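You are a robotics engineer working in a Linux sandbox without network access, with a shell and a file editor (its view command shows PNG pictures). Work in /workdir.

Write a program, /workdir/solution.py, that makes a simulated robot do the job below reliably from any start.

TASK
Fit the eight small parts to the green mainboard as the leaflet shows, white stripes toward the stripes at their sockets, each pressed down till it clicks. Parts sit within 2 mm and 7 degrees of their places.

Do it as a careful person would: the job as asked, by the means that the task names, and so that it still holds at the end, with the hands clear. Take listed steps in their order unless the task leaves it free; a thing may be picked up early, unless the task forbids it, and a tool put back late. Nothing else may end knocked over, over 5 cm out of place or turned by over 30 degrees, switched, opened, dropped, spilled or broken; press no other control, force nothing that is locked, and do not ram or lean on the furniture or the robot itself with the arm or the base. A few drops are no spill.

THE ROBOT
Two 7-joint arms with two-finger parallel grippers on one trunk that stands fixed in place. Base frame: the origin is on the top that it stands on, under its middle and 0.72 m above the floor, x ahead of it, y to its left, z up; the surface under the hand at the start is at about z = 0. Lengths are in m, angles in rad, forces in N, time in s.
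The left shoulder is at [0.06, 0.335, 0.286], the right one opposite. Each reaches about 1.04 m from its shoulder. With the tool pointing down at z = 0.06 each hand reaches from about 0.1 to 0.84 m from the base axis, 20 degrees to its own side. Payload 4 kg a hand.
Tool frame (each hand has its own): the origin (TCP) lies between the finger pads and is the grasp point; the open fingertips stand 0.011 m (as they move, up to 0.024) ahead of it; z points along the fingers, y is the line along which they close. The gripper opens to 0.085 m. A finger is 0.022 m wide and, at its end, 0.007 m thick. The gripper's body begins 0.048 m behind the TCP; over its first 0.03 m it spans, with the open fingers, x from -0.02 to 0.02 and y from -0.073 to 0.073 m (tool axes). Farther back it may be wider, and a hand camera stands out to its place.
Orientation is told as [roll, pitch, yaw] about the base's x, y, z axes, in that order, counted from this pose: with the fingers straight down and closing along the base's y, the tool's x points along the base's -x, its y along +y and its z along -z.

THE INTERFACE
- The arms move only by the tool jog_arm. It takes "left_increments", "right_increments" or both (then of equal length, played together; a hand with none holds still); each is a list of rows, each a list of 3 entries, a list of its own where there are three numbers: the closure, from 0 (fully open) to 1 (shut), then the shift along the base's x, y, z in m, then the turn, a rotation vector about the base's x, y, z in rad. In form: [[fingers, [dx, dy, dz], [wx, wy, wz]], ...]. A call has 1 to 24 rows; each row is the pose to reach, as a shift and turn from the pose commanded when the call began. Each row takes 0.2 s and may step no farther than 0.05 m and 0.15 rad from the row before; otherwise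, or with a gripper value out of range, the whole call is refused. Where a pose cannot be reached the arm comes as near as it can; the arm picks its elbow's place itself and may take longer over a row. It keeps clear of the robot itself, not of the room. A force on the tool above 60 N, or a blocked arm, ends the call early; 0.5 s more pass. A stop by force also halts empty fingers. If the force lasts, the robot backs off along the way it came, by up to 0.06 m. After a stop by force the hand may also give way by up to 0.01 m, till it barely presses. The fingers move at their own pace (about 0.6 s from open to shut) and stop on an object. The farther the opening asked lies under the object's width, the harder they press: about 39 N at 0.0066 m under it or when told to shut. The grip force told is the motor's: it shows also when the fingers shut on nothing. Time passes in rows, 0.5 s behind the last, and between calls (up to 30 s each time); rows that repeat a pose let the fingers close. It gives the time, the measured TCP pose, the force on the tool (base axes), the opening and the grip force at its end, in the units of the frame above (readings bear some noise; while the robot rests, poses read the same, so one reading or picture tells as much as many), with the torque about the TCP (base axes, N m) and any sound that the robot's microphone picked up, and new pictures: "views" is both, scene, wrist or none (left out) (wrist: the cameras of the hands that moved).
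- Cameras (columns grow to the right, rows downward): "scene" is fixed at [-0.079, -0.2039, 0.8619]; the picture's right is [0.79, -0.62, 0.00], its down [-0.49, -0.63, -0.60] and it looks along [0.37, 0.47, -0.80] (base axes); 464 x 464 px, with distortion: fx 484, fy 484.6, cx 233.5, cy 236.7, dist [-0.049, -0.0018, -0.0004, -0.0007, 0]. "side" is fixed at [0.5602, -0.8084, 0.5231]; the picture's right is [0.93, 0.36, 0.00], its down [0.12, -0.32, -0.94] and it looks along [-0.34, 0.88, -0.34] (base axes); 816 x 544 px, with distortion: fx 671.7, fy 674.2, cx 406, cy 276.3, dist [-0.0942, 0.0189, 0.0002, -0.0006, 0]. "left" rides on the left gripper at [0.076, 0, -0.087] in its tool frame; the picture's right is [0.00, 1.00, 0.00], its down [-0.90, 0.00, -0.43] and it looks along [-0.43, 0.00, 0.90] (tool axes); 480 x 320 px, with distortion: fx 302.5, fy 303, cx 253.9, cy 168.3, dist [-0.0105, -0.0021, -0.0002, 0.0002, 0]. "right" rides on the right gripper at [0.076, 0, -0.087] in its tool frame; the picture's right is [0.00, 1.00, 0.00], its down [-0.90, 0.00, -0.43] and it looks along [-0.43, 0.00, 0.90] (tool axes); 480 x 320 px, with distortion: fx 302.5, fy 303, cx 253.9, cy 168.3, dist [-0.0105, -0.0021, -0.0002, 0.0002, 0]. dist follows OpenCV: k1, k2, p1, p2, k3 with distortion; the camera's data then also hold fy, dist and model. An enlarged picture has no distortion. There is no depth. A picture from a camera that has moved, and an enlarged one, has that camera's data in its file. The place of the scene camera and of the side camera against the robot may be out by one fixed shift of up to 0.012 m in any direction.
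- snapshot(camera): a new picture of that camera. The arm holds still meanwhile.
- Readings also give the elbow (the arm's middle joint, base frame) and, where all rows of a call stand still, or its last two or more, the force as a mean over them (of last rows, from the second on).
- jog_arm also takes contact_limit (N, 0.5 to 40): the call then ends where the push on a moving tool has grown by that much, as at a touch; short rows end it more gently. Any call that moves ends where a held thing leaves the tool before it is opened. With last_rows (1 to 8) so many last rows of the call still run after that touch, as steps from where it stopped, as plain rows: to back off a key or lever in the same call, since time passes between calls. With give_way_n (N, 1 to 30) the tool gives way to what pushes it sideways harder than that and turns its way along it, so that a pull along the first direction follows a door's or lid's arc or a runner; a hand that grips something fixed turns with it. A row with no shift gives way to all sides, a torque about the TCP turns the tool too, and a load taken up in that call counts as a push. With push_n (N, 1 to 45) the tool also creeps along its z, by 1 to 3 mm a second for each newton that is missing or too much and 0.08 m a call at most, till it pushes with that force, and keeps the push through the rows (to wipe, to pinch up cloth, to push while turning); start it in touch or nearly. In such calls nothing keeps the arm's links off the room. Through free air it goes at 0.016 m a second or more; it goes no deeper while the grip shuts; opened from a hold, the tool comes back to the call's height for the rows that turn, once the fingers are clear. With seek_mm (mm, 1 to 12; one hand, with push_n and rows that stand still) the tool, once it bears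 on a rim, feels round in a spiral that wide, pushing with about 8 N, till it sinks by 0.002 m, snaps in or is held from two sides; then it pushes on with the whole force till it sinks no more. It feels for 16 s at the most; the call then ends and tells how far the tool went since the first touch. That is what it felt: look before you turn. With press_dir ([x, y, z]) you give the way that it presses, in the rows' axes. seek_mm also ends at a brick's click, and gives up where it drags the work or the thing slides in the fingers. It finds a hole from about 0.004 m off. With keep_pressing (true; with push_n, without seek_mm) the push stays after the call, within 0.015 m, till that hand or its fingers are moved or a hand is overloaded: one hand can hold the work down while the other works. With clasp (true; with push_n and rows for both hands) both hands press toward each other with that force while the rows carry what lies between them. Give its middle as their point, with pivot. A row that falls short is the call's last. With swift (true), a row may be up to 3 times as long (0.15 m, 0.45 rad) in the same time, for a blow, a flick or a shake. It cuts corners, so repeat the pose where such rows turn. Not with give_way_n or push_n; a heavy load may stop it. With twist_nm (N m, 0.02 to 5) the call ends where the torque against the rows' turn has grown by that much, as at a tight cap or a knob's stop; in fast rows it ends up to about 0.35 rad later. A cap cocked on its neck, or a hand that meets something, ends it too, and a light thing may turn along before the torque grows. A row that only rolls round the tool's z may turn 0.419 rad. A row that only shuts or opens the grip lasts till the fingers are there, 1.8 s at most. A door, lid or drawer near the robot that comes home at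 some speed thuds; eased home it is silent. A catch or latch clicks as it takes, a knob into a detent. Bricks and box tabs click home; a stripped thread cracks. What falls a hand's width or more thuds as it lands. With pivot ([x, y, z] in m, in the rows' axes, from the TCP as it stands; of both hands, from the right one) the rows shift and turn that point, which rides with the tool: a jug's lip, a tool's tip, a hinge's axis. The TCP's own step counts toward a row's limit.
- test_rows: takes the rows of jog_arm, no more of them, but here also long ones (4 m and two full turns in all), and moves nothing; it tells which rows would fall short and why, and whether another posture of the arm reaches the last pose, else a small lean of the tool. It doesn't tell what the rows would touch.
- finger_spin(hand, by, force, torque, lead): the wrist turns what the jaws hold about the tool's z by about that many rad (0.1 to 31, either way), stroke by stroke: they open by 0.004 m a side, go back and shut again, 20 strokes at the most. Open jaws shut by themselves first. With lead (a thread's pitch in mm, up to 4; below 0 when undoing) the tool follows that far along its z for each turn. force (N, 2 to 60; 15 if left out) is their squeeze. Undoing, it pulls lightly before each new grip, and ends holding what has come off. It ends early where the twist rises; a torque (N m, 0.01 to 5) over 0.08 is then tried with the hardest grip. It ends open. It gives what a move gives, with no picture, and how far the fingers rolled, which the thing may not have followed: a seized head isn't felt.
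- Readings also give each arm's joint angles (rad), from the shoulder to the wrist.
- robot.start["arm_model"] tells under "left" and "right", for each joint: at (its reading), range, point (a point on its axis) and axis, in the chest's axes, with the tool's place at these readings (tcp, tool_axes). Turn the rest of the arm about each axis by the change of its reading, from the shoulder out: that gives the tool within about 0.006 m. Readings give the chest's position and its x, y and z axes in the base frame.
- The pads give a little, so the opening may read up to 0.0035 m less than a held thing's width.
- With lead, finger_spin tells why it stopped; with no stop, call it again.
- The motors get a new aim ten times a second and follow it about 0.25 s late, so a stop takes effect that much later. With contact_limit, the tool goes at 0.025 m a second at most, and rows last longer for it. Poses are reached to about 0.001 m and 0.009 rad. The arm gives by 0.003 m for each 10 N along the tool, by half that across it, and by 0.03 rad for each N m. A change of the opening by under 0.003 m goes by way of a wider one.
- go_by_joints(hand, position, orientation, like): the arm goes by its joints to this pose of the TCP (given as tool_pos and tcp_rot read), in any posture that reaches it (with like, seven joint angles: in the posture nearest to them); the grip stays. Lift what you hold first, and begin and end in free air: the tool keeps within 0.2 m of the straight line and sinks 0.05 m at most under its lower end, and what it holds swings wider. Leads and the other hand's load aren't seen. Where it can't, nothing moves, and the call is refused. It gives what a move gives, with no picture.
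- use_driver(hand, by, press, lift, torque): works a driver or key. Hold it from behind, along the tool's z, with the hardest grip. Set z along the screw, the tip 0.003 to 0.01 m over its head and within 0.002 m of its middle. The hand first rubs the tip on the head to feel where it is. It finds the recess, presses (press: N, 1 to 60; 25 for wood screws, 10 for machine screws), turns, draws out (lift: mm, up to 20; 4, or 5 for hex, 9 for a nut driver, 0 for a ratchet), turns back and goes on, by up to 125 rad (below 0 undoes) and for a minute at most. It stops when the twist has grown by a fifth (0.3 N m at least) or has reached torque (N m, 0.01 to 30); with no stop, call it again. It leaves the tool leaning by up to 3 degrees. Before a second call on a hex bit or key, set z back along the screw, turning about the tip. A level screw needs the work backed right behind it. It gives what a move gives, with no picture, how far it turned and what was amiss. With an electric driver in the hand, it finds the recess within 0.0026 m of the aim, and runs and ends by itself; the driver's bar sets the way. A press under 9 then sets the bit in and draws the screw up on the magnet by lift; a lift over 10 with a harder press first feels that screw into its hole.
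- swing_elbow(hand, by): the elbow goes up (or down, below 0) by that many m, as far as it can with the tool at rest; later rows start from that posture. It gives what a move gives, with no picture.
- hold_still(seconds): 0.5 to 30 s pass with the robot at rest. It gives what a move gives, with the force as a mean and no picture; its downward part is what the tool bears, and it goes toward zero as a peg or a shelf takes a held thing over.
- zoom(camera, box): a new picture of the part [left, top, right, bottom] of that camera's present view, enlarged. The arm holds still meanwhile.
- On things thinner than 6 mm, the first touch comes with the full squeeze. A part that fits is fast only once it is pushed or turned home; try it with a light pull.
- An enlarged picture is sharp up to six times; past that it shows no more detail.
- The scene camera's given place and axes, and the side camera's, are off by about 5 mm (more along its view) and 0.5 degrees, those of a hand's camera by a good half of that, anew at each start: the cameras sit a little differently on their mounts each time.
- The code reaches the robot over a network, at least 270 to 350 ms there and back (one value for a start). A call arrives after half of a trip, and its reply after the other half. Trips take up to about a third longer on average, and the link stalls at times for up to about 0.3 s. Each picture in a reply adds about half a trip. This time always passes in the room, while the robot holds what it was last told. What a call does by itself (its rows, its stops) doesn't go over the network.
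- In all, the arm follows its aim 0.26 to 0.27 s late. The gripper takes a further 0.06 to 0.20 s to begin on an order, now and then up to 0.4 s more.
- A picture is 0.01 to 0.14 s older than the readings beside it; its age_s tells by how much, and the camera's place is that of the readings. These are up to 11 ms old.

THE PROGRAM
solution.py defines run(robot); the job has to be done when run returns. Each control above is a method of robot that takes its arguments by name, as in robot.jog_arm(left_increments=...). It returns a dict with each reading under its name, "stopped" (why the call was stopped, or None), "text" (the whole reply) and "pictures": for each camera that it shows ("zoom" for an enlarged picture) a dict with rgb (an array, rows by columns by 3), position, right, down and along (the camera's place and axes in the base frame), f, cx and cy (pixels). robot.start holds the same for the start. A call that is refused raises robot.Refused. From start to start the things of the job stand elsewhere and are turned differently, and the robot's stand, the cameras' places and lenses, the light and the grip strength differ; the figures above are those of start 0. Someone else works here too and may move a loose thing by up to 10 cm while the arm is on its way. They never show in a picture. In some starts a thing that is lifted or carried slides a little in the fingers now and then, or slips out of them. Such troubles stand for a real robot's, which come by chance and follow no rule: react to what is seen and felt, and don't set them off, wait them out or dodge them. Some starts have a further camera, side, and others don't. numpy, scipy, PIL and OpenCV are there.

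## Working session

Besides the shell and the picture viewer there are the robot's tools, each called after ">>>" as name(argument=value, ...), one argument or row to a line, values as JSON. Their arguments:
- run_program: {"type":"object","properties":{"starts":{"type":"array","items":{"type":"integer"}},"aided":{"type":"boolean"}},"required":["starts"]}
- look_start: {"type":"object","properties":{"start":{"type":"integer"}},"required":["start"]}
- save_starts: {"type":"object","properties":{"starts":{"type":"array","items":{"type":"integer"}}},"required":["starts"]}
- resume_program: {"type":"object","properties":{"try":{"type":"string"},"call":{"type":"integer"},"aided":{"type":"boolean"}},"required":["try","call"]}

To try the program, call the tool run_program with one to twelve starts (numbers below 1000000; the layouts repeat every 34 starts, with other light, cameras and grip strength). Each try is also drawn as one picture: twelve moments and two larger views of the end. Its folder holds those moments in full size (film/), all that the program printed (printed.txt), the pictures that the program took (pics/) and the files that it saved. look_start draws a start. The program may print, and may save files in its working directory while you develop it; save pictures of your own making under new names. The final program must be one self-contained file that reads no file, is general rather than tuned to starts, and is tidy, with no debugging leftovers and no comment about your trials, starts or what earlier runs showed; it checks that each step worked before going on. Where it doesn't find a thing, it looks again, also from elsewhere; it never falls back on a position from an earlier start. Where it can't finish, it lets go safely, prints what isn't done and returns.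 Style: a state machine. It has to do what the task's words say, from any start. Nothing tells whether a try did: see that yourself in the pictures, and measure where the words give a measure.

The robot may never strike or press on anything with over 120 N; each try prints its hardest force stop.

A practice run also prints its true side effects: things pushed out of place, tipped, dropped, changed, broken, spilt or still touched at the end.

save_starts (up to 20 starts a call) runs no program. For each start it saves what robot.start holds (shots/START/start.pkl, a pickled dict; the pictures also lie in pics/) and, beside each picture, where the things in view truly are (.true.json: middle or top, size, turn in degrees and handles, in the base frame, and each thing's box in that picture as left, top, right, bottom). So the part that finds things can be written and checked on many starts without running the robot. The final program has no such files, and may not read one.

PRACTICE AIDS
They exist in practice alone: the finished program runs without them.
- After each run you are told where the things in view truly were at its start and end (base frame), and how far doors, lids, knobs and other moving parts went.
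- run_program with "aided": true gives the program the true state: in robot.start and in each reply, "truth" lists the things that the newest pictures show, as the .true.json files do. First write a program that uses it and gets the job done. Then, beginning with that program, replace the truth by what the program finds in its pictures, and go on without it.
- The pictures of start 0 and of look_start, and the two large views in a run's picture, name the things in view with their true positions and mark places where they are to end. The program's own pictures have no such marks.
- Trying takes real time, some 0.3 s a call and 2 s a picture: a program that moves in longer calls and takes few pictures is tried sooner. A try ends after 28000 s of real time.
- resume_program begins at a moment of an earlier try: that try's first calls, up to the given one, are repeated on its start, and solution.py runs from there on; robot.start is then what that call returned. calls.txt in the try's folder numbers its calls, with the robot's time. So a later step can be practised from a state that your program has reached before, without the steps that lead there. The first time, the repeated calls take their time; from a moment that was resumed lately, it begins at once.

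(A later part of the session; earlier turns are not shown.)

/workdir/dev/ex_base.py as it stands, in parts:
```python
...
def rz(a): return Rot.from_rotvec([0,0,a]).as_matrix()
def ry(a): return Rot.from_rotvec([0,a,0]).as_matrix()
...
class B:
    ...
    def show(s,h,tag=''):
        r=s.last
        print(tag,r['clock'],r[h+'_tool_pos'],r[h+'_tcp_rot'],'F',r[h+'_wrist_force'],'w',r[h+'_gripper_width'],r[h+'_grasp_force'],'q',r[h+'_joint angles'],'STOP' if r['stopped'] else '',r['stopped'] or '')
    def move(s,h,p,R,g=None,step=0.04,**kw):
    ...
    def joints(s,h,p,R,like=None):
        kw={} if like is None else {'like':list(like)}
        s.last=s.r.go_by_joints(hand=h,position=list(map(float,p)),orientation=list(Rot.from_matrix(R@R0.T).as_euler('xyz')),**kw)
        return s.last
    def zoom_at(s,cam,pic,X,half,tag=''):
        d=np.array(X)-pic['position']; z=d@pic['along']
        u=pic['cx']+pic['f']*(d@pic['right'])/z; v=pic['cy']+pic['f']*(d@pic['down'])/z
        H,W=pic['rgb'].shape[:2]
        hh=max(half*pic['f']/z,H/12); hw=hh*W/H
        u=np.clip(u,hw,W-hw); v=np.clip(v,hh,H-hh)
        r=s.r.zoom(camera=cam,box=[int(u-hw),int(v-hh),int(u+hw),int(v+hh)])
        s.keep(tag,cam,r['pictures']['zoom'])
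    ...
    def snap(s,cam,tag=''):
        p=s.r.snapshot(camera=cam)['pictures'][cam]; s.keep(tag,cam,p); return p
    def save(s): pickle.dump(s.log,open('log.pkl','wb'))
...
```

View /workdir/view/a.png

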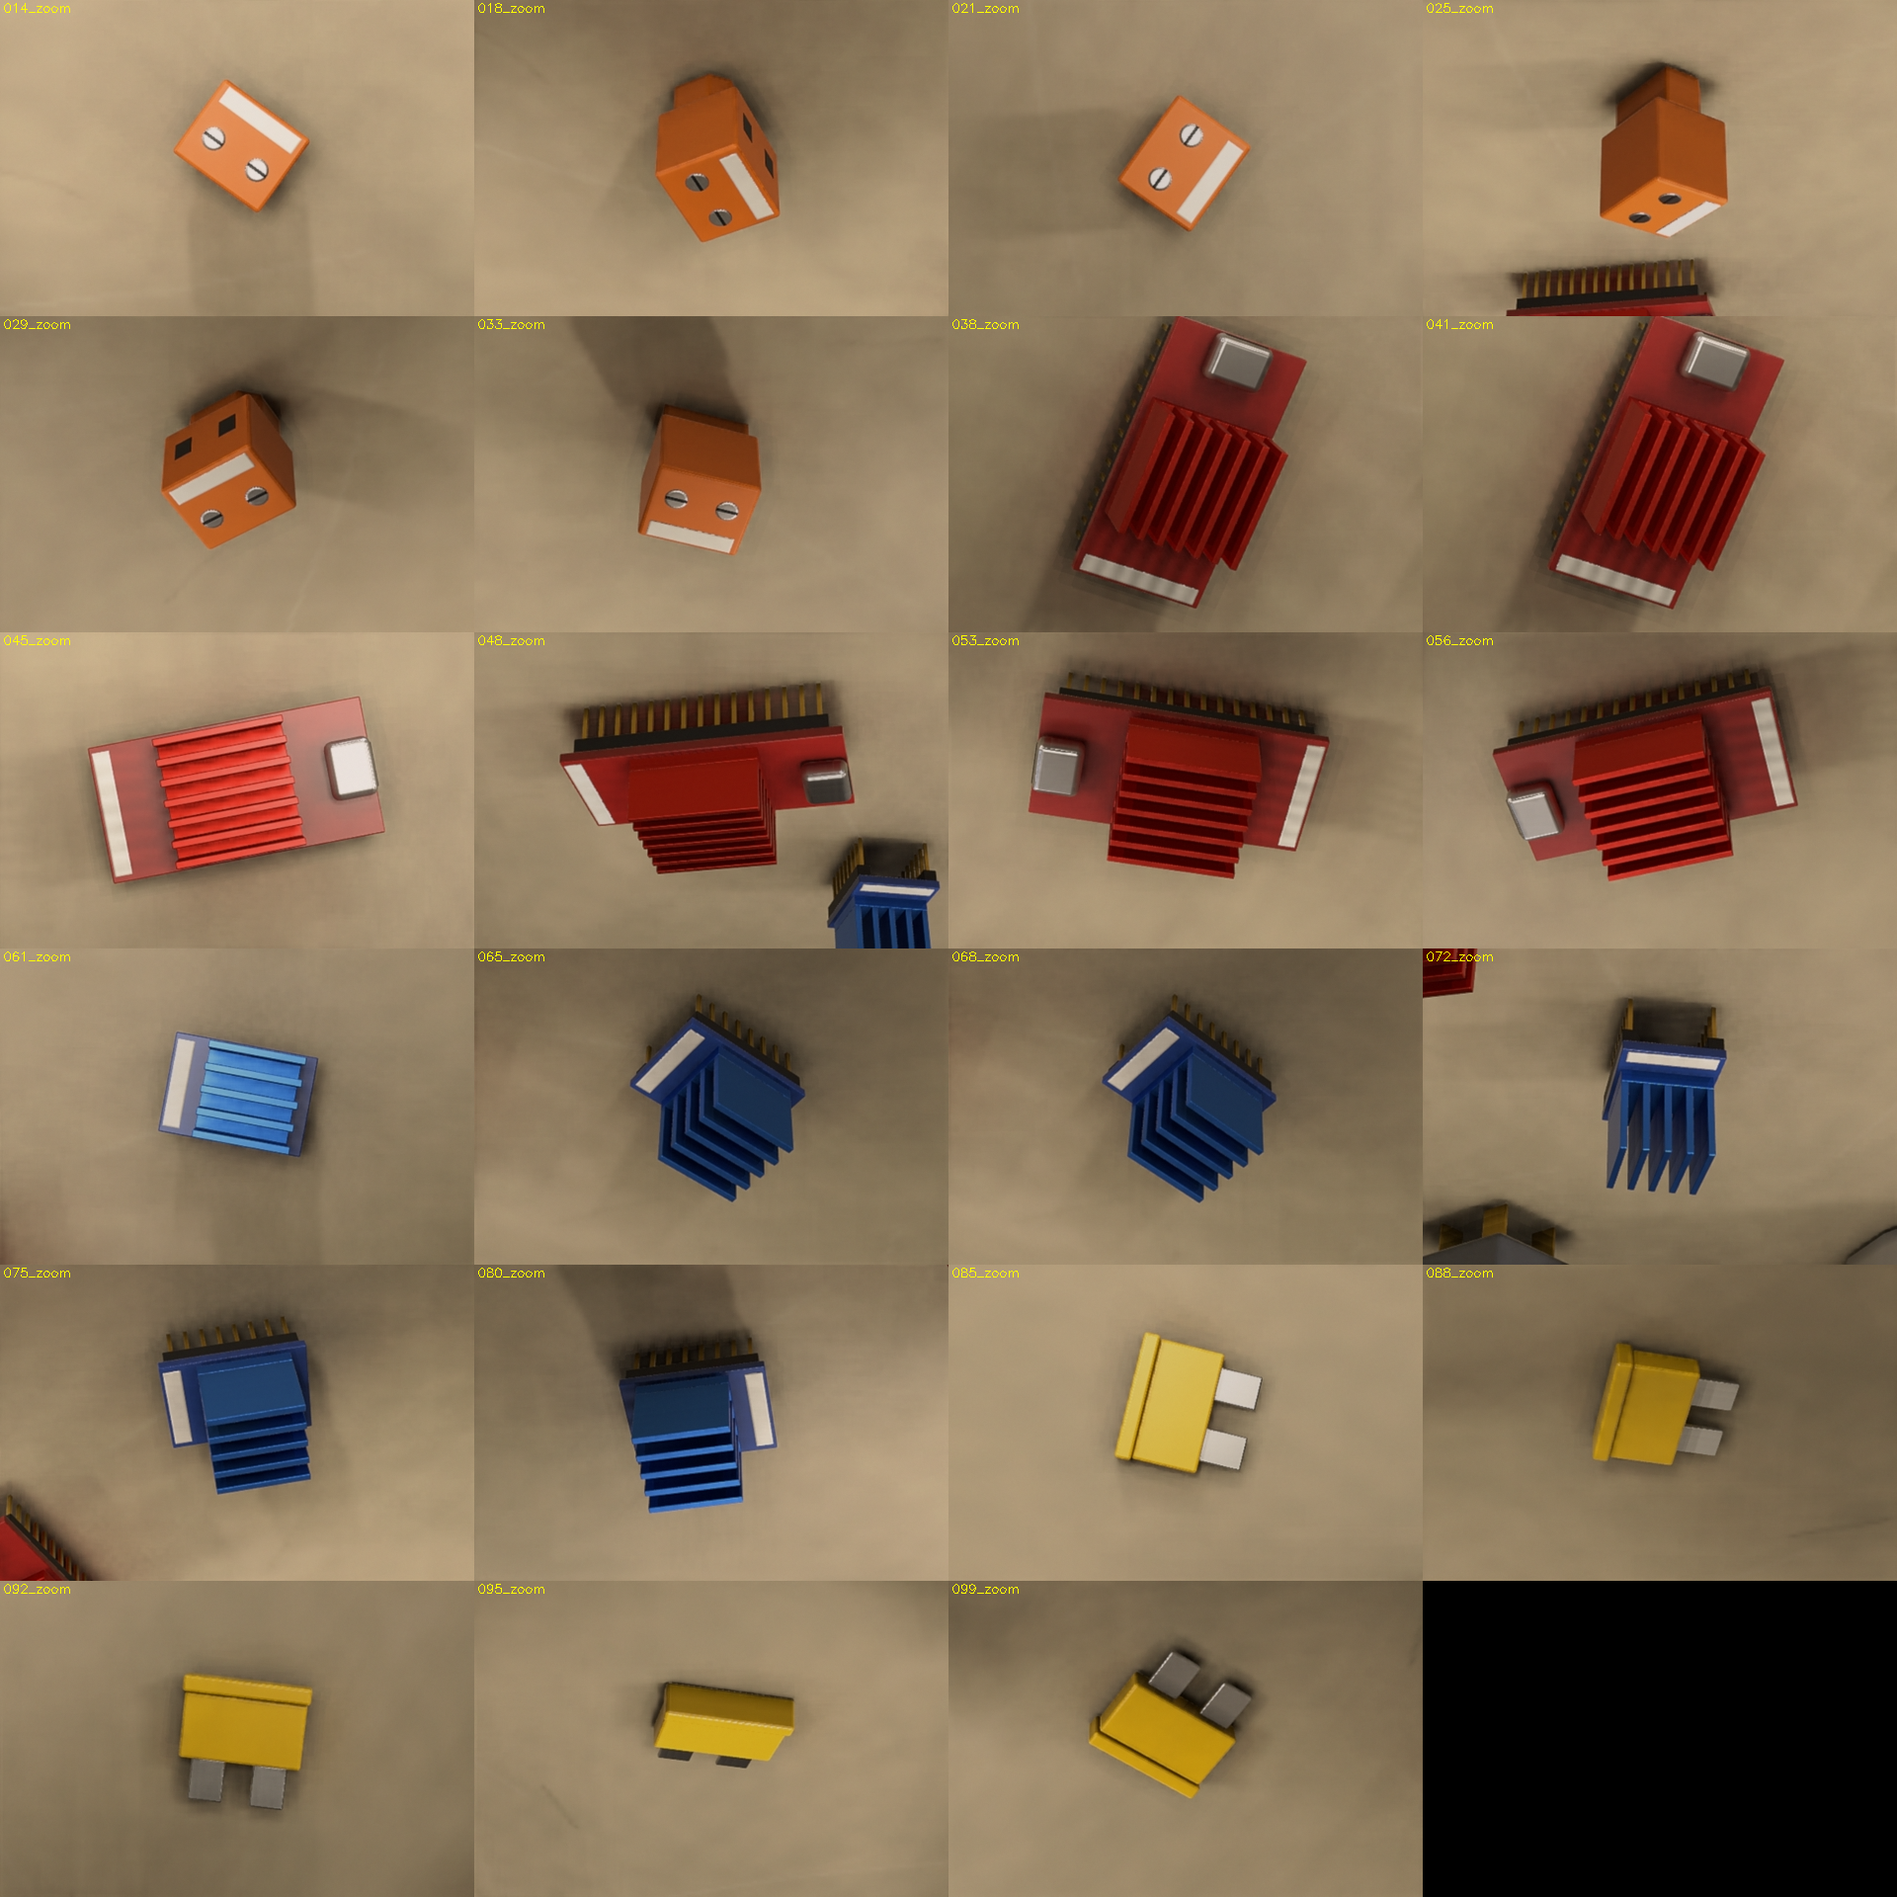

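View /workdir/view/b.png

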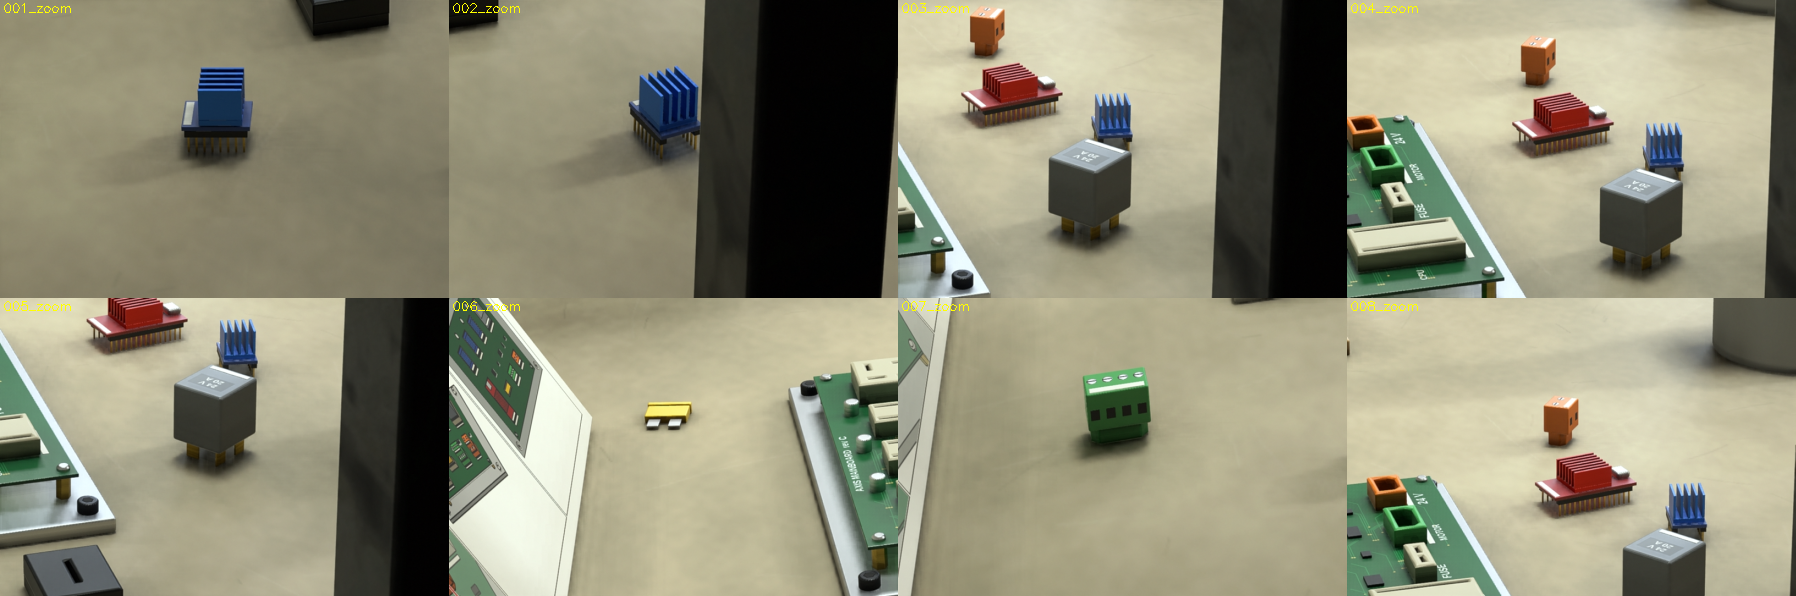

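```bash
cd /workdir; cat > dev/k0.py <<'E'
import pickle, numpy as np
from scipy.spatial.transform import Rotation as Rot
np.set_printoptions(precision=4,suppress=True,linewidth=160)
def fk(m,q):
    R=np.eye(3); t=np.zeros(3); P=[];A=[]
    for i in range(7):
        a=np.array(m['axis'][i]); a/=np.linalg.norm(a); p=np.array(m['point'][i])
        P.append(R@p+t); A.append(R@a)
        Ri=Rot.from_rotvec(a*(q[i]-m['at'][i])).as_matrix()
        t=t+R@(p-Ri@p); R=R@Ri
    return np.array(P),np.array(A),R@m['tcp']+t,R@np.array(m['tool_axes']).T
for st in (0,21):
  s=pickle.load(open(f'shots/{st}/start.pkl','rb'))
  for h in('left','right'):
    m=s['arm_model'][h]
    P,A,p,R=fk(m,np.zeros(7))
    print(h); print(np.hstack([P,A])); print(p,R)
L=pickle.load(open('runs/004_start4/log.pkl','rb'))
s=pickle.load(open(f'shots/4/start.pkl','rb'))
R0=np.diag([-1.,1,-1])
for e in L[8::2]:
    r=e['read']; P,A,p,R=fk(s['arm_model']['right'],r['right_joint angles'])
    Rm=Rot.from_euler('xyz',r['right_tcp_rot']).as_matrix()@R0
    pic=e['pic']; Rc=np.array([pic['right'],pic['down'],pic['along']]).T
    print((p+r['chest position']-r['right_tool_pos'])*1000, Rot.from_matrix(R@Rm.T).as_rotvec(), Rm.T@(pic['position']-r['right_tool_pos'])*1000, Rot.from_matrix(Rm.T@Rc).as_rotvec())
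print(L[-1]['read']['text'])
E
python3 dev/k0.py; cat runs/004_start4/calls.txt | sed -n 25,40p
```

```text
left
[[ 0.06    0.33   -0.1283  0.      0.     -1.    ]
 [ 0.06    0.3354  0.      0.      1.      0.    ]
 [ 0.06    0.3418  0.2105  0.0001 -0.      1.    ]
 [ 0.06    0.3353  0.4208  0.0001  1.     -0.    ]
 [ 0.06    0.3291  0.6292  0.0001 -0.      1.    ]
 [ 0.06    0.3288  0.7352  0.0001  1.      0.    ]
 [ 0.06    0.3287  0.9027  0.     -0.      1.    ]]
[0.06   0.3287 1.0447] [[-1.     -0.0001  0.    ]
 [ 0.0001 -1.     -0.    ]
 [ 0.     -0.      1.    ]]
right
[[ 0.06   -0.33   -0.1283  0.      0.      1.    ]
 [ 0.0601 -0.3354  0.     -0.      1.      0.    ]
 [ 0.0599 -0.3417  0.2104 -0.     -0.     -1.    ]
 [ 0.06   -0.3353  0.4208  0.      1.      0.    ]
 [ 0.06   -0.329   0.6292 -0.      0.     -1.    ]
 [ 0.0601 -0.3288  0.7351 -0.      1.     -0.    ]
 [ 0.06   -0.3286  0.9025 -0.     -0.0001 -1.    ]]
[ 0.06   -0.3286  1.0446] [[-1.      0.0002  0.    ]
 [-0.0002 -1.      0.0001]
 [ 0.      0.0001  1.    ]]
left
[[ 0.06    0.33   -0.1283  0.      0.     -1.    ]
 [ 0.06    0.3353  0.     -0.      1.      0.    ]
 [ 0.06    0.3418  0.2104  0.      0.      1.    ]
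 [ 0.0601  0.3354  0.4208 -0.0001  1.      0.    ]
 [ 0.0601  0.329   0.6292 -0.     -0.      1.    ]
 [ 0.0601  0.3288  0.7351 -0.0001  1.      0.    ]
 [ 0.0601  0.3287  0.9025 -0.0001  0.      1.    ]]
[0.0601 0.3287 1.0446] [[-1.      0.0001 -0.0001]
 [-0.0001 -1.      0.    ]
 [-0.0001  0.      1.    ]]
right
[[ 0.06   -0.33   -0.1283  0.      0.      1.    ]
 [ 0.06   -0.3354  0.      0.0001  1.      0.    ]
 [ 0.06   -0.3418  0.2104 -0.0001 -0.     -1.    ]
 [ 0.06   -0.3354  0.4207  0.0002  1.     -0.    ]
 [ 0.0599 -0.329   0.6292 -0.0001 -0.0001 -1.    ]
 [ 0.06   -0.3288  0.7351  0.0003  1.     -0.    ]
 [ 0.06   -0.3286  0.9025 -0.     -0.0001 -1.    ]]
[ 0.0599 -0.3286  1.0446] [[-1.     -0.0003  0.    ]
 [ 0.0003 -1.      0.0001]
 [ 0.      0.0001  1.    ]]
[ 0.4906  0.7825 -0.354 ] [ 0.0007  0.0008 -0.0017] [ 76.9364   1.6057 -86.0564] [-0.347  -0.3494  1.5419]
[ 0.1346 -0.3487 -0.3068] [-0.0015  0.0004  0.0006] [ 76.3895   1.8136 -86.534 ] [-0.3469 -0.3481  1.5408]
[-0.0616  0.4156 -0.362 ] [ 0.0009  0.0011 -0.0013] [ 74.6769   0.7703 -87.1139] [-0.3478 -0.3477  1.5428]
[-0.0638  0.4604  0.0147] [0.0002 0.0002 0.0014] [ 75.3615   1.1184 -85.3795] [-0.3486 -0.3451  1.5416]
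[0.2792 0.6135 0.172 ] [ 0.0018  0.0001 -0.0006] [ 78.2889  -0.5012 -87.0616] [-0.3479 -0.3493  1.5401]
[0.1914 0.0924 0.0967] [-0.0007 -0.0001  0.0013] [ 75.3402  -1.117  -85.9531] [-0.3516 -0.346   1.5414]
[ 0.2044 -0.1138 -0.2117] [-0.0014 -0.0013 -0.0001] [ 76.1981   1.9715 -86.2721] [-0.3476 -0.3484  1.541 ]
[-0.2555  0.7451 -0.0246] [ 0.0008 -0.0007  0.0009] [ 76.1292   2.1604 -86.379 ] [-0.3467 -0.3499  1.541 ]
[0.1394 0.8903 0.3013] [ 0.0015 -0.0007  0.0015] [ 74.7333   0.966  -86.7595] [-0.3468 -0.3469  1.5428]
[-0.4273  0.0358 -0.5087] [-0.0001  0.0016  0.0005] [ 75.1329   0.6225 -85.3435] [-0.3495 -0.3471  1.5427]
[0.3308 0.5101 0.389 ] [0.0021 0.0003 0.0002] [ 78.3079  -0.52   -86.5884] [-0.3503 -0.3491  1.5386]
[-0.1319 -0.0594 -0.1671] [-0.0009  0.0002 -0.0001] [ 77.7319  -1.3741 -86.4457] [-0.3508 -0.3496  1.5391]
[-0.2093 -0.7002 -0.2264] [-0.0017  0.002   0.0032] [ 77.1284   1.6326 -86.2648] [-0.3463 -0.3506  1.5401]
[-0.3272  0.3884  0.3816] [ 0.0001  0.0005 -0.0019] [ 76.3422   2.1087 -86.2162] [-0.346  -0.3488  1.5417]
[0.621  0.0541 0.4871] [-0.0001 -0.0011 -0.0009] [ 76.2177   1.4815 -86.131 ] [-0.347  -0.3488  1.5413]
[-0.1264 -0.5392 -0.5659] [-0.0015 -0.0008  0.0014] [ 75.3275   0.7797 -85.6583] [-0.3478 -0.3455  1.5411]
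[ 0.8388 -0.1396  0.2795] [-0.0005 -0.0007 -0.0014] [ 77.3851   1.2273 -85.9934] [-0.3479 -0.3499  1.5395]
[0.222  0.237  0.0198] [ 0.0001 -0.0007 -0.0006] [ 74.8968  -1.033  -86.2248] [-0.3498 -0.3473  1.5428]
[ 0.0338  0.0731 -0.0055] [-0.0005  0.0007  0.003 ] [ 77.2572   1.8709 -86.0907] [-0.3464 -0.3514  1.5393]
[-0.0548 -0.0727  0.1238] [-0.0005 -0.0003  0.0012] [ 77.1994   1.4519 -86.5478] [-0.3472 -0.3486  1.54  ]
[ 0.4712 -0.2332 -0.9838] [0.0001 0.0005 0.0004] [ 74.9718   1.1253 -86.9801] [-0.3474 -0.3485  1.5416]
[ 0.0532  0.2918 -0.1058] [ 0.0009 -0.0002  0.0008] [ 75.154    1.2743 -85.4954] [-0.3483 -0.3464  1.5426]
[0.646  0.3018 0.1079] [-0.0001 -0.0009 -0.0005] [ 78.2117  -0.2717 -86.5408] [-0.3502 -0.3502  1.5398]
clock: 109.8
left_tool_pos: [0.4011, 0.6002, 0.3004]
left_tcp_rot: [0.0, 0.0, 0.0]
left_wrist_force: [0.5, -0.2, -0.1]
left_ft_torque: [0.0, 0.01, 0.03]
left_gripper_width: 0.085
left_grasp_force: 0.0
left_joint angles: [-0.318, 0.328, 0.497, 1.513, -0.159, 1.339, -2.313]
left_elbow: [0.1902, 0.3785, 0.6818]
right_tool_pos: [0.4192, 0.1728, 0.0724]
right_tcp_rot: [0.004, -0.175, -1.197]
right_wrist_force: [0.9, 0.8, -0.3]
right_ft_torque: [-0.01, -0.01, -0.04]
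right_gripper_width: 0.0857
right_grasp_force: 0.2
right_joint angles: [0.75, 1.148, -0.771, 0.937, -2.318, -1.429, -2.594]
right_elbow: [0.3442, -0.0757, 0.4643]
right joints allow a turn about the tool's z of: [0.524, -5.76]
chest position: [0.0001, 0.0001, 0.2857]
chest axes: [[1.0, 0.0, 0.0], [0.0, 1.0, 0.0], [0.0, 0.0, 1.0]]
25 27.7 s zoom
26 32.2 s jog_arm
27 32.5 s snapshot
28 33.0 s zoom
29 37.1 s jog_arm
30 38.5 s jog_arm
31 38.8 s snapshot
32 39.2 s zoom
33 40.4 s jog_arm
34 40.7 s snapshot
35 41.1 s zoom
36 43.9 s jog_arm
37 44.1 s snapshot
38 44.6 s zoom
39 48.6 s jog_arm
40 48.9 s snapshot
```

View /workdir/runs/004_start4/film.png

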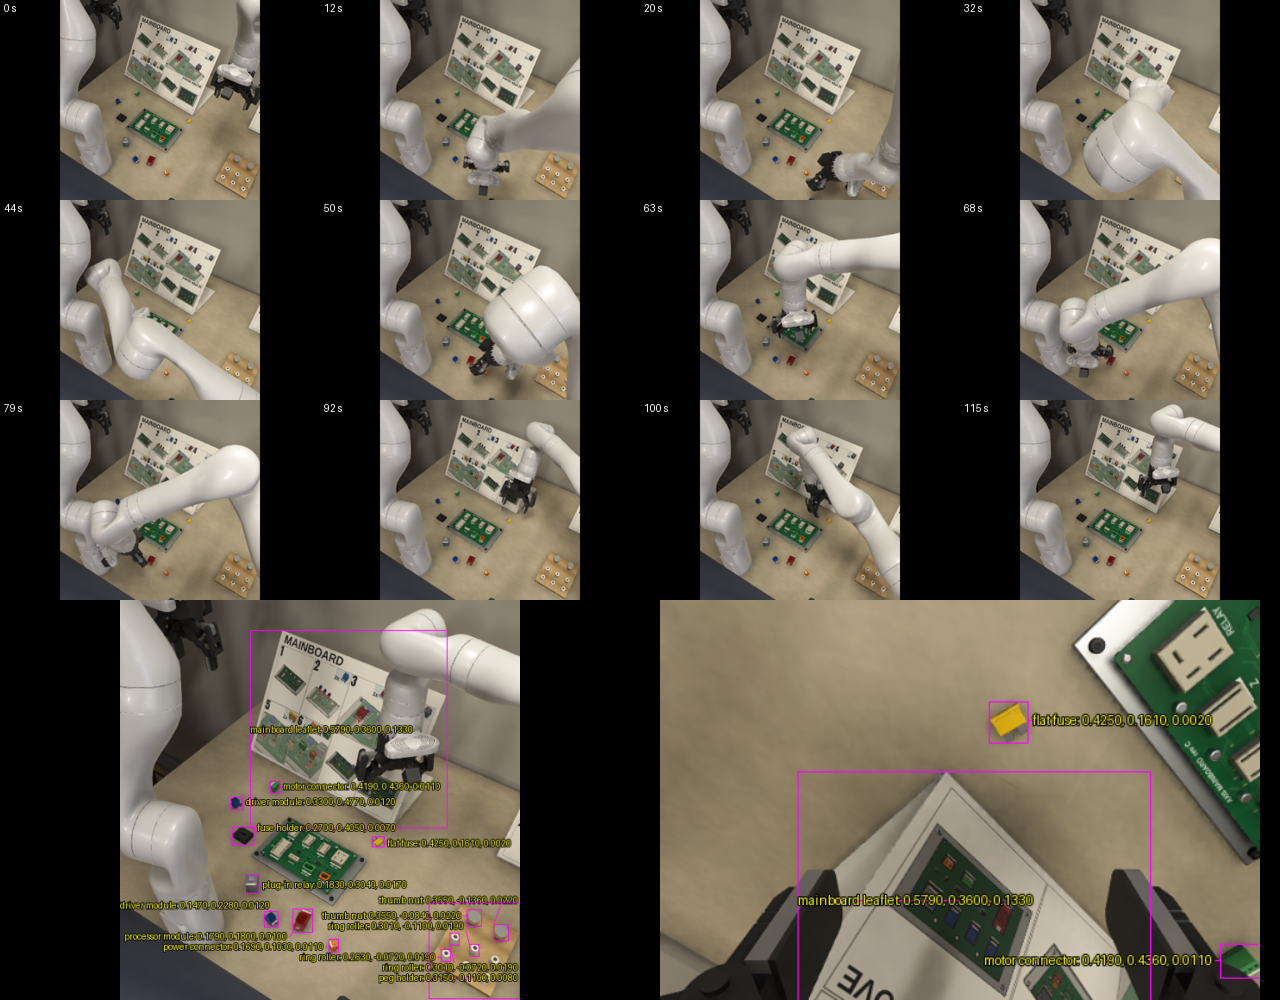

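```bash
cd /workdir; cat > dev/k1.py <<'E'
import pickle, numpy as np,sys
from scipy.spatial.transform import Rotation as Rot
np.set_printoptions(precision=3,suppress=True,linewidth=160)
L=pickle.load(open('runs/004_start4/log.pkl','rb'))
R0=np.diag([-1.,1,-1])
A=[];b=[];W=[];Ar=[]
Rm0=None
for e in L[8::2]:
    r=e['read']
    Rm=Rot.from_euler('xyz',r['right_tcp_rot']).as_matrix()@R0
    pic=e['pic']; Rc=np.array([pic['right'],pic['down'],pic['along']]).T
    A.append(np.hstack([Rm,np.eye(3)])); b.append(pic['position']-r['right_tool_pos'])
    if Rm0 is None: Rm0=np.array([[0,1,0],[-.9031,0,-.4295],[-.4295,0,.9031]]).T
    W.append(Rot.from_matrix(Rc@Rm0.T@Rm.T).as_rotvec())
A=np.vstack(A);b=np.hstack(b)
x=np.linalg.lstsq(A,b,rcond=None)[0]; print(x*1000); print((A@x-b).reshape(-1,3)*1000)
W=np.hstack(W); x=np.linalg.lstsq(A,W,rcond=None)[0]; print(x*1000); print((A@x-W).reshape(-1,3)*1000)
for a,c in zip(L[8::2],L[9::2]): print((a['pic']['position']-c['pic']['position'])*1000,(a['pic']['right']-c['pic']['right'])*1000)
E
python3 dev/k1.py
```

```text
[ 76.328  -0.002 -86.593  -0.914   1.601  -0.27 ]
[[-0.13  -0.005 -0.044]
 [-0.008  0.027 -0.202]
 [-0.143 -0.116 -0.044]
 [ 0.199  0.107  0.168]
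 [ 0.288 -0.089 -0.389]
 [-0.265  0.189  0.191]
 [ 0.012 -0.157 -0.012]
 [ 0.034 -0.359 -0.119]
 [ 0.051  0.085  0.256]
 [-0.289 -0.094  0.068]
 [ 0.274 -0.03   0.072]
 [ 0.349  0.143  0.121]
 [-0.052 -0.035 -0.309]
 [ 0.021 -0.292  0.102]
 [-0.33   0.227  0.173]
 [-0.137  0.244 -0.071]
 [-0.46   0.079  0.412]
 [ 0.134  0.14  -0.16 ]
 [ 0.145 -0.27  -0.218]
 [-0.091  0.144  0.005]
 [ 0.032  0.076 -0.076]
 [ 0.356  0.006 -0.035]
 [ 0.011 -0.019  0.11 ]]
[ 0.111 -0.847  0.203 -1.828  0.379  1.86 ]
[[-0.683 -0.386  0.725]
 [ 0.22  -0.254  0.257]
 [-0.458  0.175  1.83 ]
 [ 0.577 -0.213 -0.795]
 [-1.321 -1.177 -0.273]
 [ 0.941 -0.622 -0.699]
 [-0.999 -0.069  0.056]
 [ 0.098  0.998  0.273]
 [ 0.638  0.211  1.686]
 [-1.168 -0.714  0.586]
 [-0.335  0.273 -2.076]
 [ 0.093 -0.21  -1.544]
 [ 0.09   0.106 -1.268]
 [ 0.763 -0.216  1.576]
 [ 0.057  0.263  0.929]
 [ 0.816  0.703 -0.642]
 [ 0.757  0.36  -0.254]
 [-0.213  0.115  1.221]
 [ 0.395  0.716 -2.034]
 [ 0.082 -0.647 -0.287]
 [-0.719  0.643  0.612]
 [ 0.054 -0.3    0.671]
 [ 0.317  0.243 -0.552]]
[0.  0.1 0. ] [ 0.   0.  -0.1]
[-0.1  0.   0.2] [-0.4 -0.2  0.3]
[ 0.1  0.  -0.2] [ 0.  -0.2  0.3]
[ 0.  -0.1  0. ] [ 0.   0.  -0.1]
[ 0.1  0.  -0.2] [ 0.2 -0.4 -0.1]
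[ 0.  -0.1 -0.1] [-0.6  0.2 -0.1]
[ 0.1  0.  -0.1] [ 0.2  0.2 -0.6]
[0. 0. 0.] [-0.1 -0.1  0. ]
[ 0.1  0.  -0.2] [ 0.  -0.3  0. ]
[ 0.  -0.1 -0.1] [ 0.   0.2 -0.3]
[0.1 0.1 0. ] [ 0.1 -0.3 -0.3]
[ 0.1 -0.1 -0.2] [-0.1 -0.6 -0.1]
[0. 0. 0.] [ 0.4  0.  -0.2]
[0.  0.  0.1] [-0.1 -0.1  0.2]
[0. 0. 0.] [ 0.  -0.1 -0.1]
[ 0.  -0.2 -0.2] [ 0.  -0.5  0.1]
[0.1 0.1 0. ] [ 0.8 -0.2 -0.2]
[-0.1  0.  -0.2] [ 0.3 -0.1  0.4]
[ 0.1 -0.1 -0.2] [ 0.3  0.  -0.2]
[-0.1  0.   0.1] [0.  0.  0.2]
[-0.1  0.  -0.2] [-0.1 -0.3  0.3]
[-0.2  0.  -0.2] [0.  0.1 0.8]
[ 0.   0.  -0.2] [ 0.1 -0.3 -0.4]
```

```bash
cd /workdir; cat > dev/lay2.py <<'E'
import json,glob,collections
for i in range(34):
    th={}
    for f in glob.glob(f'shots/{i}/pics/*.true.json'):
        for t in json.load(open(f))['things']:
            th[(t['name'],tuple(t['centre']))]=t
    s=f'{i}: '
    for (n,c),t in sorted(th.items()):
        if n in ('mainboard leaflet','reducer leaflet','fuse holder','peg holder','disc holder'): s+=f"{n[:9]}({c[0]:.3f},{c[1]:.3f},{t['yaw']:.0f},{t['size'] if 'red' in n else ''}) "
    print(s)
E
python3 dev/lay2.py
cat > dev/ex_kin.py <<'E'
SIGN={'left':np.array([-1,1,1,1,1,1,1.]),'right':np.array([1,1,-1,1,-1,1,-1.])}
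SH={'left':np.array([0.06,0.33,0.286]),'right':np.array([0.06,-0.33,0.286])}
def ik1(h,p,R,psi=0,br=1):
    S=SH[h]; W=np.array(p)-0.3095*R[:,2]; L1,L2=0.4208,0.3144
    d=np.linalg.norm(W-S); u=(W-S)/d
    q4=math.acos(np.clip((d*d-L1*L1-L2*L2)/(2*L1*L2),-1,1))
    a=(d*d+L1*L1-L2*L2)/(2*d); hh=math.sqrt(max(L1*L1-a*a,0))
    up=np.array([0,0,1.])-u[2]*u; up/=np.linalg.norm(up); sd=np.cross(u,up)
    E=S+a*u+hh*(math.cos(psi)*up+math.sin(psi)*sd)
    e1=(E-S)/L1; e2=(W-E)/L2
    a1=math.atan2(e1[1],e1[0]); q2=math.acos(e1[2])
    if e1[:2]@u[:2]<0: a1=math.atan2(-e1[1],-e1[0]); q2=-q2
    A=rz(a1)@ry(q2); f=A.T@e2; a3=math.atan2(f[1],f[0])
    M=(A@rz(a3)@ry(q4)).T@R@rz(math.pi)
    q6=br*math.acos(M[2,2]); a5=math.atan2(br*M[1,2],br*M[0,2]); a7=math.atan2(br*M[2,1],-br*M[2,0])
    return np.array([a1,q2,a3,q4,a5,q6,a7])*SIGN[h]
E
cat dev/ex_base.py dev/ex_kin.py > solution.py; cat >> solution.py <<'E'
def run(robot):
    b=B(robot)
    def go(h,p,R,psi=0,tag=''):
        q=ik1(h,p,R,psi); print('want',np.round(p,4),q.round(3))
        try:
            b.joints(h,p,R,q); b.show(h,tag); return True
        except robot.Refused as e: print('REF',e); return False
    go('left',[0.35,0.55,0.25],R0); print(b.last['text'])
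    go('right',[0.3,0.0,0.2],R0)
    for cam in('scene','side'):
        pic=b.snap(cam,'robot'); b.zoom_at(cam,pic,[0.3,0,0.3],0.16,'robot'); b.zoom_at(cam,pic,[0.0,0,0.1],0.16,'robot')
    go('right',[0.3,0.0,0.2],rz(1.57)@R0)
    b.move('right',[0.3,0.0,0.2],rz(1.57)@R0,g=0.75); b.show('right')
    for cam in('scene','side'):
        pic=b.snap(cam,'robot'); b.zoom_at(cam,pic,[0.3,0,0.3],0.16,'robot'); b.zoom_at(cam,pic,[0.3,0,0.22],0.06,'robot')
    b.move('right',[0.3,0.0,0.2],rz(1.57)@R0,g=0.0)
    r=robot.test_rows(right_increments=[[0,[-0.22,0,-0.18],[0,0,0]]]); print(r['text'],list(r))
    r=robot.test_rows(right_increments=[[0,[0,0,-0.18],[0,0,0]]]); print(r['text'],list(r))
    r=robot.test_rows(right_increments=[[0,[-0.15,0.3,-0.18],[0,0,0]]]); print(r['text'],list(r))
    c=np.array([0.30,0.27,0.015])
    for yaw,tilt,dist in ((0,25,0.12),(0,0,0.1),(0,-15,0.08),(0.8,0,0.1),(1.57,25,0.12),(1.57,0,0.1),(1.57,-25,0.08),(2.3,0,0.1),(3.14,-10,0.1),(-1.57,25,0.1),(-1.57,0,0.1),(-0.8,15,0.1)):
        R=rz(yaw)@ry(math.radians(tilt))@R0
        p=c-R@np.array([0,0,0.072])-R@np.array([-0.43,0,0.9])*(dist-0.06)
        if go('right',p,R,tag=f'{yaw} {tilt}'):
            pic=b.snap('right','board full')
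            for dy in(-0.045,0.045): b.zoom_at('right',pic,c+[0,dy,0],0.055,'board')
    b.save()
E
```

```text
0: mainboard(0.519,0.137,-92,) peg holde(0.265,-0.160,-90,) 
1: fuse hold(0.270,0.405,-90,) peg holde(0.315,-0.110,-90,) 
2: mainboard(0.552,0.330,-96,) peg holde(0.265,-0.060,-90,) 
3: mainboard(0.565,0.144,-89,) peg holde(0.265,-0.160,-90,) 
4: peg holde(0.315,-0.110,-90,) 
5: fuse hold(0.170,0.205,-90,) mainboard(0.515,-0.002,-89,) 
6: mainboard(0.571,0.213,-88,) peg holde(0.265,-0.160,-90,) 
7: fuse hold(0.170,0.305,-90,) mainboard(0.507,0.174,-83,) peg holde(0.215,-0.210,-90,) 
8: mainboard(0.540,0.144,-94,) peg holde(0.265,-0.160,-90,) 
9: mainboard(0.528,0.379,-91,) peg holde(0.215,-0.010,-90,) reducer l(0.529,-0.175,-90,[0.42, 0.193, 0.265]) 
10: fuse hold(0.170,0.205,-90,) mainboard(0.496,0.156,-93,) peg holde(0.215,-0.310,-90,) 
11: fuse hold(0.170,0.205,-90,) mainboard(0.502,-0.023,-87,) 
12: mainboard(0.501,0.221,-85,) peg holde(0.215,-0.210,-90,) 
13: fuse hold(0.220,0.455,-90,) mainboard(0.577,0.359,-92,) peg holde(0.265,-0.060,-90,) reducer l(0.579,-0.225,-90,[0.42, 0.193, 0.265]) 
14: fuse hold(0.220,0.355,-90,) mainboard(0.546,0.151,-85,) peg holde(0.265,-0.160,-90,) 
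15: peg holde(0.315,-0.110,-90,) 
16: fuse hold(0.170,0.505,-90,) peg holde(0.215,-0.010,-90,) reducer l(0.529,-0.175,-90,[0.42, 0.193, 0.265]) 
17: mainboard(0.520,0.243,-88,) peg holde(0.265,-0.160,-90,) 
18: mainboard(0.559,0.254,-87,) peg holde(0.265,-0.160,-90,) 
19: mainboard(0.550,0.388,-94,) peg holde(0.265,-0.060,-90,) 
20: peg holde(0.215,0.190,-90,) reducer l(0.529,0.025,-90,[0.42, 0.193, 0.265]) 
21: mainboard(0.480,0.146,-87,) peg holde(0.215,-0.310,-90,) reducer l(0.529,-0.475,-90,[0.42, 0.193, 0.265]) 
22: fuse hold(0.170,0.155,-90,) mainboard(0.519,-0.084,-93,) peg holde(0.215,-0.360,-90,) reducer l(0.529,-0.525,-90,[0.42, 0.193, 0.265]) 
23: peg holde(0.215,-0.010,-90,) reducer l(0.529,-0.175,-90,[0.42, 0.193, 0.265]) 
24: fuse hold(0.170,0.505,-90,) mainboard(0.491,0.293,-79,) peg holde(0.215,-0.010,-90,) reducer l(0.529,-0.175,-90,[0.42, 0.193, 0.265]) 
25: fuse hold(0.170,0.205,-90,) mainboard(0.501,0.044,-92,) 
26: mainboard(0.559,0.160,-92,) peg holde(0.265,-0.160,-90,) 
27: mainboard(0.498,0.451,-88,) peg holde(0.215,-0.010,-90,) reducer l(0.529,-0.175,-90,[0.42, 0.193, 0.265]) 
28: mainboard(0.541,0.239,-91,) peg holde(0.265,-0.160,-90,) 
29: mainboard(0.527,0.152,-92,) peg holde(0.265,-0.160,-90,) 
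30: fuse hold(0.170,0.405,-90,) mainboard(0.505,0.337,-88,) peg holde(0.215,-0.110,-90,) 
31: fuse hold(0.270,0.405,-90,) mainboard(0.590,0.310,-89,) 
32: fuse hold(0.220,0.355,-90,) mainboard(0.554,0.193,-96,) peg holde(0.265,-0.160,-90,) 
33: disc hold(0.215,-0.115,-90,) fuse hold(0.170,0.705,-90,) reducer l(0.529,0.025,-90,[0.42, 0.193, 0.265]) 
```

>>> run_program(
  starts=[0],
  aided=true,
)

```text
start 0: the program ran to its end; ended at 110 s after 65 calls; force stops 0; side effects: none; picture: runs/005_start0/film.png
truly, at the start (base frame, m): driver module middle [0.087, 0.237, 0.012], turned 6.0 degrees; driver module middle [0.312, 0.539, 0.012], turned -32.0 degrees; driver module middle [0.415, 0.408, 0.012], turned 167.0 degrees; processor module middle [0.223, 0.507, 0.01], turned -124.0 degrees; plug-in relay middle [0.222, 0.044, 0.017], turned 173.0 degrees; flat fuse middle [0.324, 0.047, 0.002], turned -139.0 degrees; motor connector middle [0.245, -0.039, 0.011], turned 0.0 degrees; power connector middle [0.359, 0.183, 0.011], turned 142.0 degrees; mainboard leaflet middle [0.519, 0.137, 0.133], turned -92.0 degrees; thumb nut middle [0.305, -0.134, 0.022], turned -90.0 degrees; ring roller middle [0.251, -0.122, 0.019], turned -90.0 degrees; thumb nut middle [0.305, -0.186, 0.022], turned -90.0 degrees; ring roller middle [0.213, -0.122, 0.019], turned -90.0 degrees; ring roller middle [0.251, -0.16, 0.019], turned -90.0 degrees; peg holder middle [0.265, -0.16, 0.008], turned -90.0 degrees; ring roller middle [0.213, -0.16, 0.019], turned -90.0 degrees
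truly, at the end (base frame, m): driver module middle [0.087, 0.237, 0.012], turned 6.0 degrees; driver module middle [0.312, 0.539, 0.012], turned -32.0 degrees; driver module middle [0.415, 0.408, 0.012], turned 167.0 degrees; processor module middle [0.223, 0.507, 0.01], turned -124.0 degrees; plug-in relay middle [0.222, 0.044, 0.017], turned 173.0 degrees; flat fuse middle [0.324, 0.047, 0.002], turned -139.0 degrees; motor connector middle [0.245, -0.039, 0.011], turned 0.0 degrees; power connector middle [0.359, 0.183, 0.011], turned 142.0 degrees; fuse holder middle [0.22, 0.355, 0.007], turned -90.0 degrees; mainboard leaflet middle [0.519, 0.137, 0.133], turned -92.0 degrees; ring roller middle [0.251, -0.122, 0.019], turned -90.0 degrees; thumb nut middle [0.305, -0.134, 0.022], turned -90.0 degrees; ring roller middle [0.213, -0.122, 0.019], turned -90.0 degrees; ring roller middle [0.251, -0.16, 0.019], turned -90.0 degrees; peg holder middle [0.265, -0.16, 0.008], turned -90.0 degrees; ring roller middle [0.213, -0.16, 0.019], turned -90.0 degrees
99, 0.1405] [-0.002, 0.435, -0.003] F [-0.1, 0.0, -0.6] w 0.0849 0.0 q [0.981, 1.337, -0.005, 0.113, -0.375, 1.92, 2.068]  
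want [0.2828 0.27   0.123 ] [ 1.215  0.947  0.     0.944 -0.     1.25   1.926]
0 0 48.4 [0.2826, 0.27, 0.1233] [-0.002, 0.0, 0.002] F [0.1, -0.2, 1.2] w 0.0849 0.1 q [1.203, 0.949, -0.028, 0.941, 0.024, 1.253, 1.918]  
want [0.2684 0.27   0.0997] [1.36  0.916 0.    1.129 0.294 1.06  1.641]
0 -15 51.7 [0.2679, 0.2698, 0.0991] [0.002, -0.258, -0.004] F [0.3, -0.9, -1.3] w 0.0849 0.0 q [1.346, 0.916, -0.024, 1.131, 0.312, 1.059, 1.63]  
want [0.288  0.2577 0.123 ] [ 1.201  0.921  0.     1.    -0.     1.22   2.741]
0.8 0 57.3 [0.2882, 0.2573, 0.1227] [0.002, 0.002, 0.801] F [0.0, 0.1, -0.5] w 0.0849 0.0 q [1.175, 0.923, -0.052, 0.998, 0.04, 1.222, 2.723]  
want [0.3    0.2999 0.1401] [ 1.265  1.391  0.     0.     0.154  2.164 -2.777]
REF it found no way there; nothing moved
want [0.3    0.2528 0.123 ] [ 1.18   0.921 -0.     1.001  0.     1.22  -2.752]
1.57 0 75.8 [0.3001, 0.2528, 0.1227] [-0.002, -0.002, 1.567] F [-0.5, -0.3, 0.8] w 0.0849 0.0 q [1.197, 0.918, 0.045, 1.005, -0.037, 1.216, -2.731]  
want [0.3    0.2242 0.0929] [ 1.055  0.71  -0.     1.69  -0.548  0.411 -2.158]
1.57 -25 80.6 [0.3, 0.2237, 0.0929] [-0.002, -0.435, 1.574] F [-0.1, -0.9, 0.0] w 0.0849 0.1 q [1.054, 0.709, 0.003, 1.689, -0.55, 0.415, -2.149]  
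want [0.3115 0.2572 0.123 ] [ 1.166  0.944 -0.     0.952  0.     1.246 -2.008]
2.3 0 85.4 [0.3115, 0.2567, 0.1226] [0.004, -0.004, 2.297] F [-0.4, 0.1, -0.6] w 0.0849 0.0 q [1.169, 0.944, 0.019, 0.953, -0.019, 1.246, -1.997]  
want [0.3357 0.2699 0.1184] [ 1.069  1.098  0.     0.646 -0.154  1.483 -1.05 ]
3.14 -10 90.6 [0.3357, 0.27, 0.1179] [0.002, -0.175, -3.14] F [0.5, -0.4, 0.4] w 0.0849 0.0 q [1.066, 1.101, -0.002, 0.641, -0.15, 1.487, -1.047]  
want [0.3    0.2399 0.1202] [ 1.07   0.687 -0.     1.617 -0.446  0.49   0.86 ]
-1.57 25 98.5 [0.2999, 0.2399, 0.1194] [0.0, 0.441, -1.574] F [-0.2, -0.2, -0.9] w 0.0849 0.0 q [1.038, 0.688, -0.045, 1.623, -0.398, 0.471, 0.824]  
want [0.3    0.2872 0.123 ] [ 1.2    1.014  0.     0.801 -0.     1.327  0.372]
-1.57 0 103.4 [0.2995, 0.2875, 0.1233] [-0.002, -0.002, -1.569] F [0.8, 0.3, -0.3] w 0.0849 0.0 q [1.203, 1.016, 0.01, 0.794, -0.01, 1.333, 0.379]  
want [0.3079 0.2619 0.1238] [ 1.054  0.891 -0.     1.098 -0.283  1.095  1.411]
-0.8 15 108.9 [0.3076, 0.2615, 0.1235] [0.003, 0.262, -0.799] F [0.2, -0.1, 0.1] w 0.0849 0.2 q [1.054, 0.887, 0.003, 1.107, -0.286, 1.087, 1.415]
```

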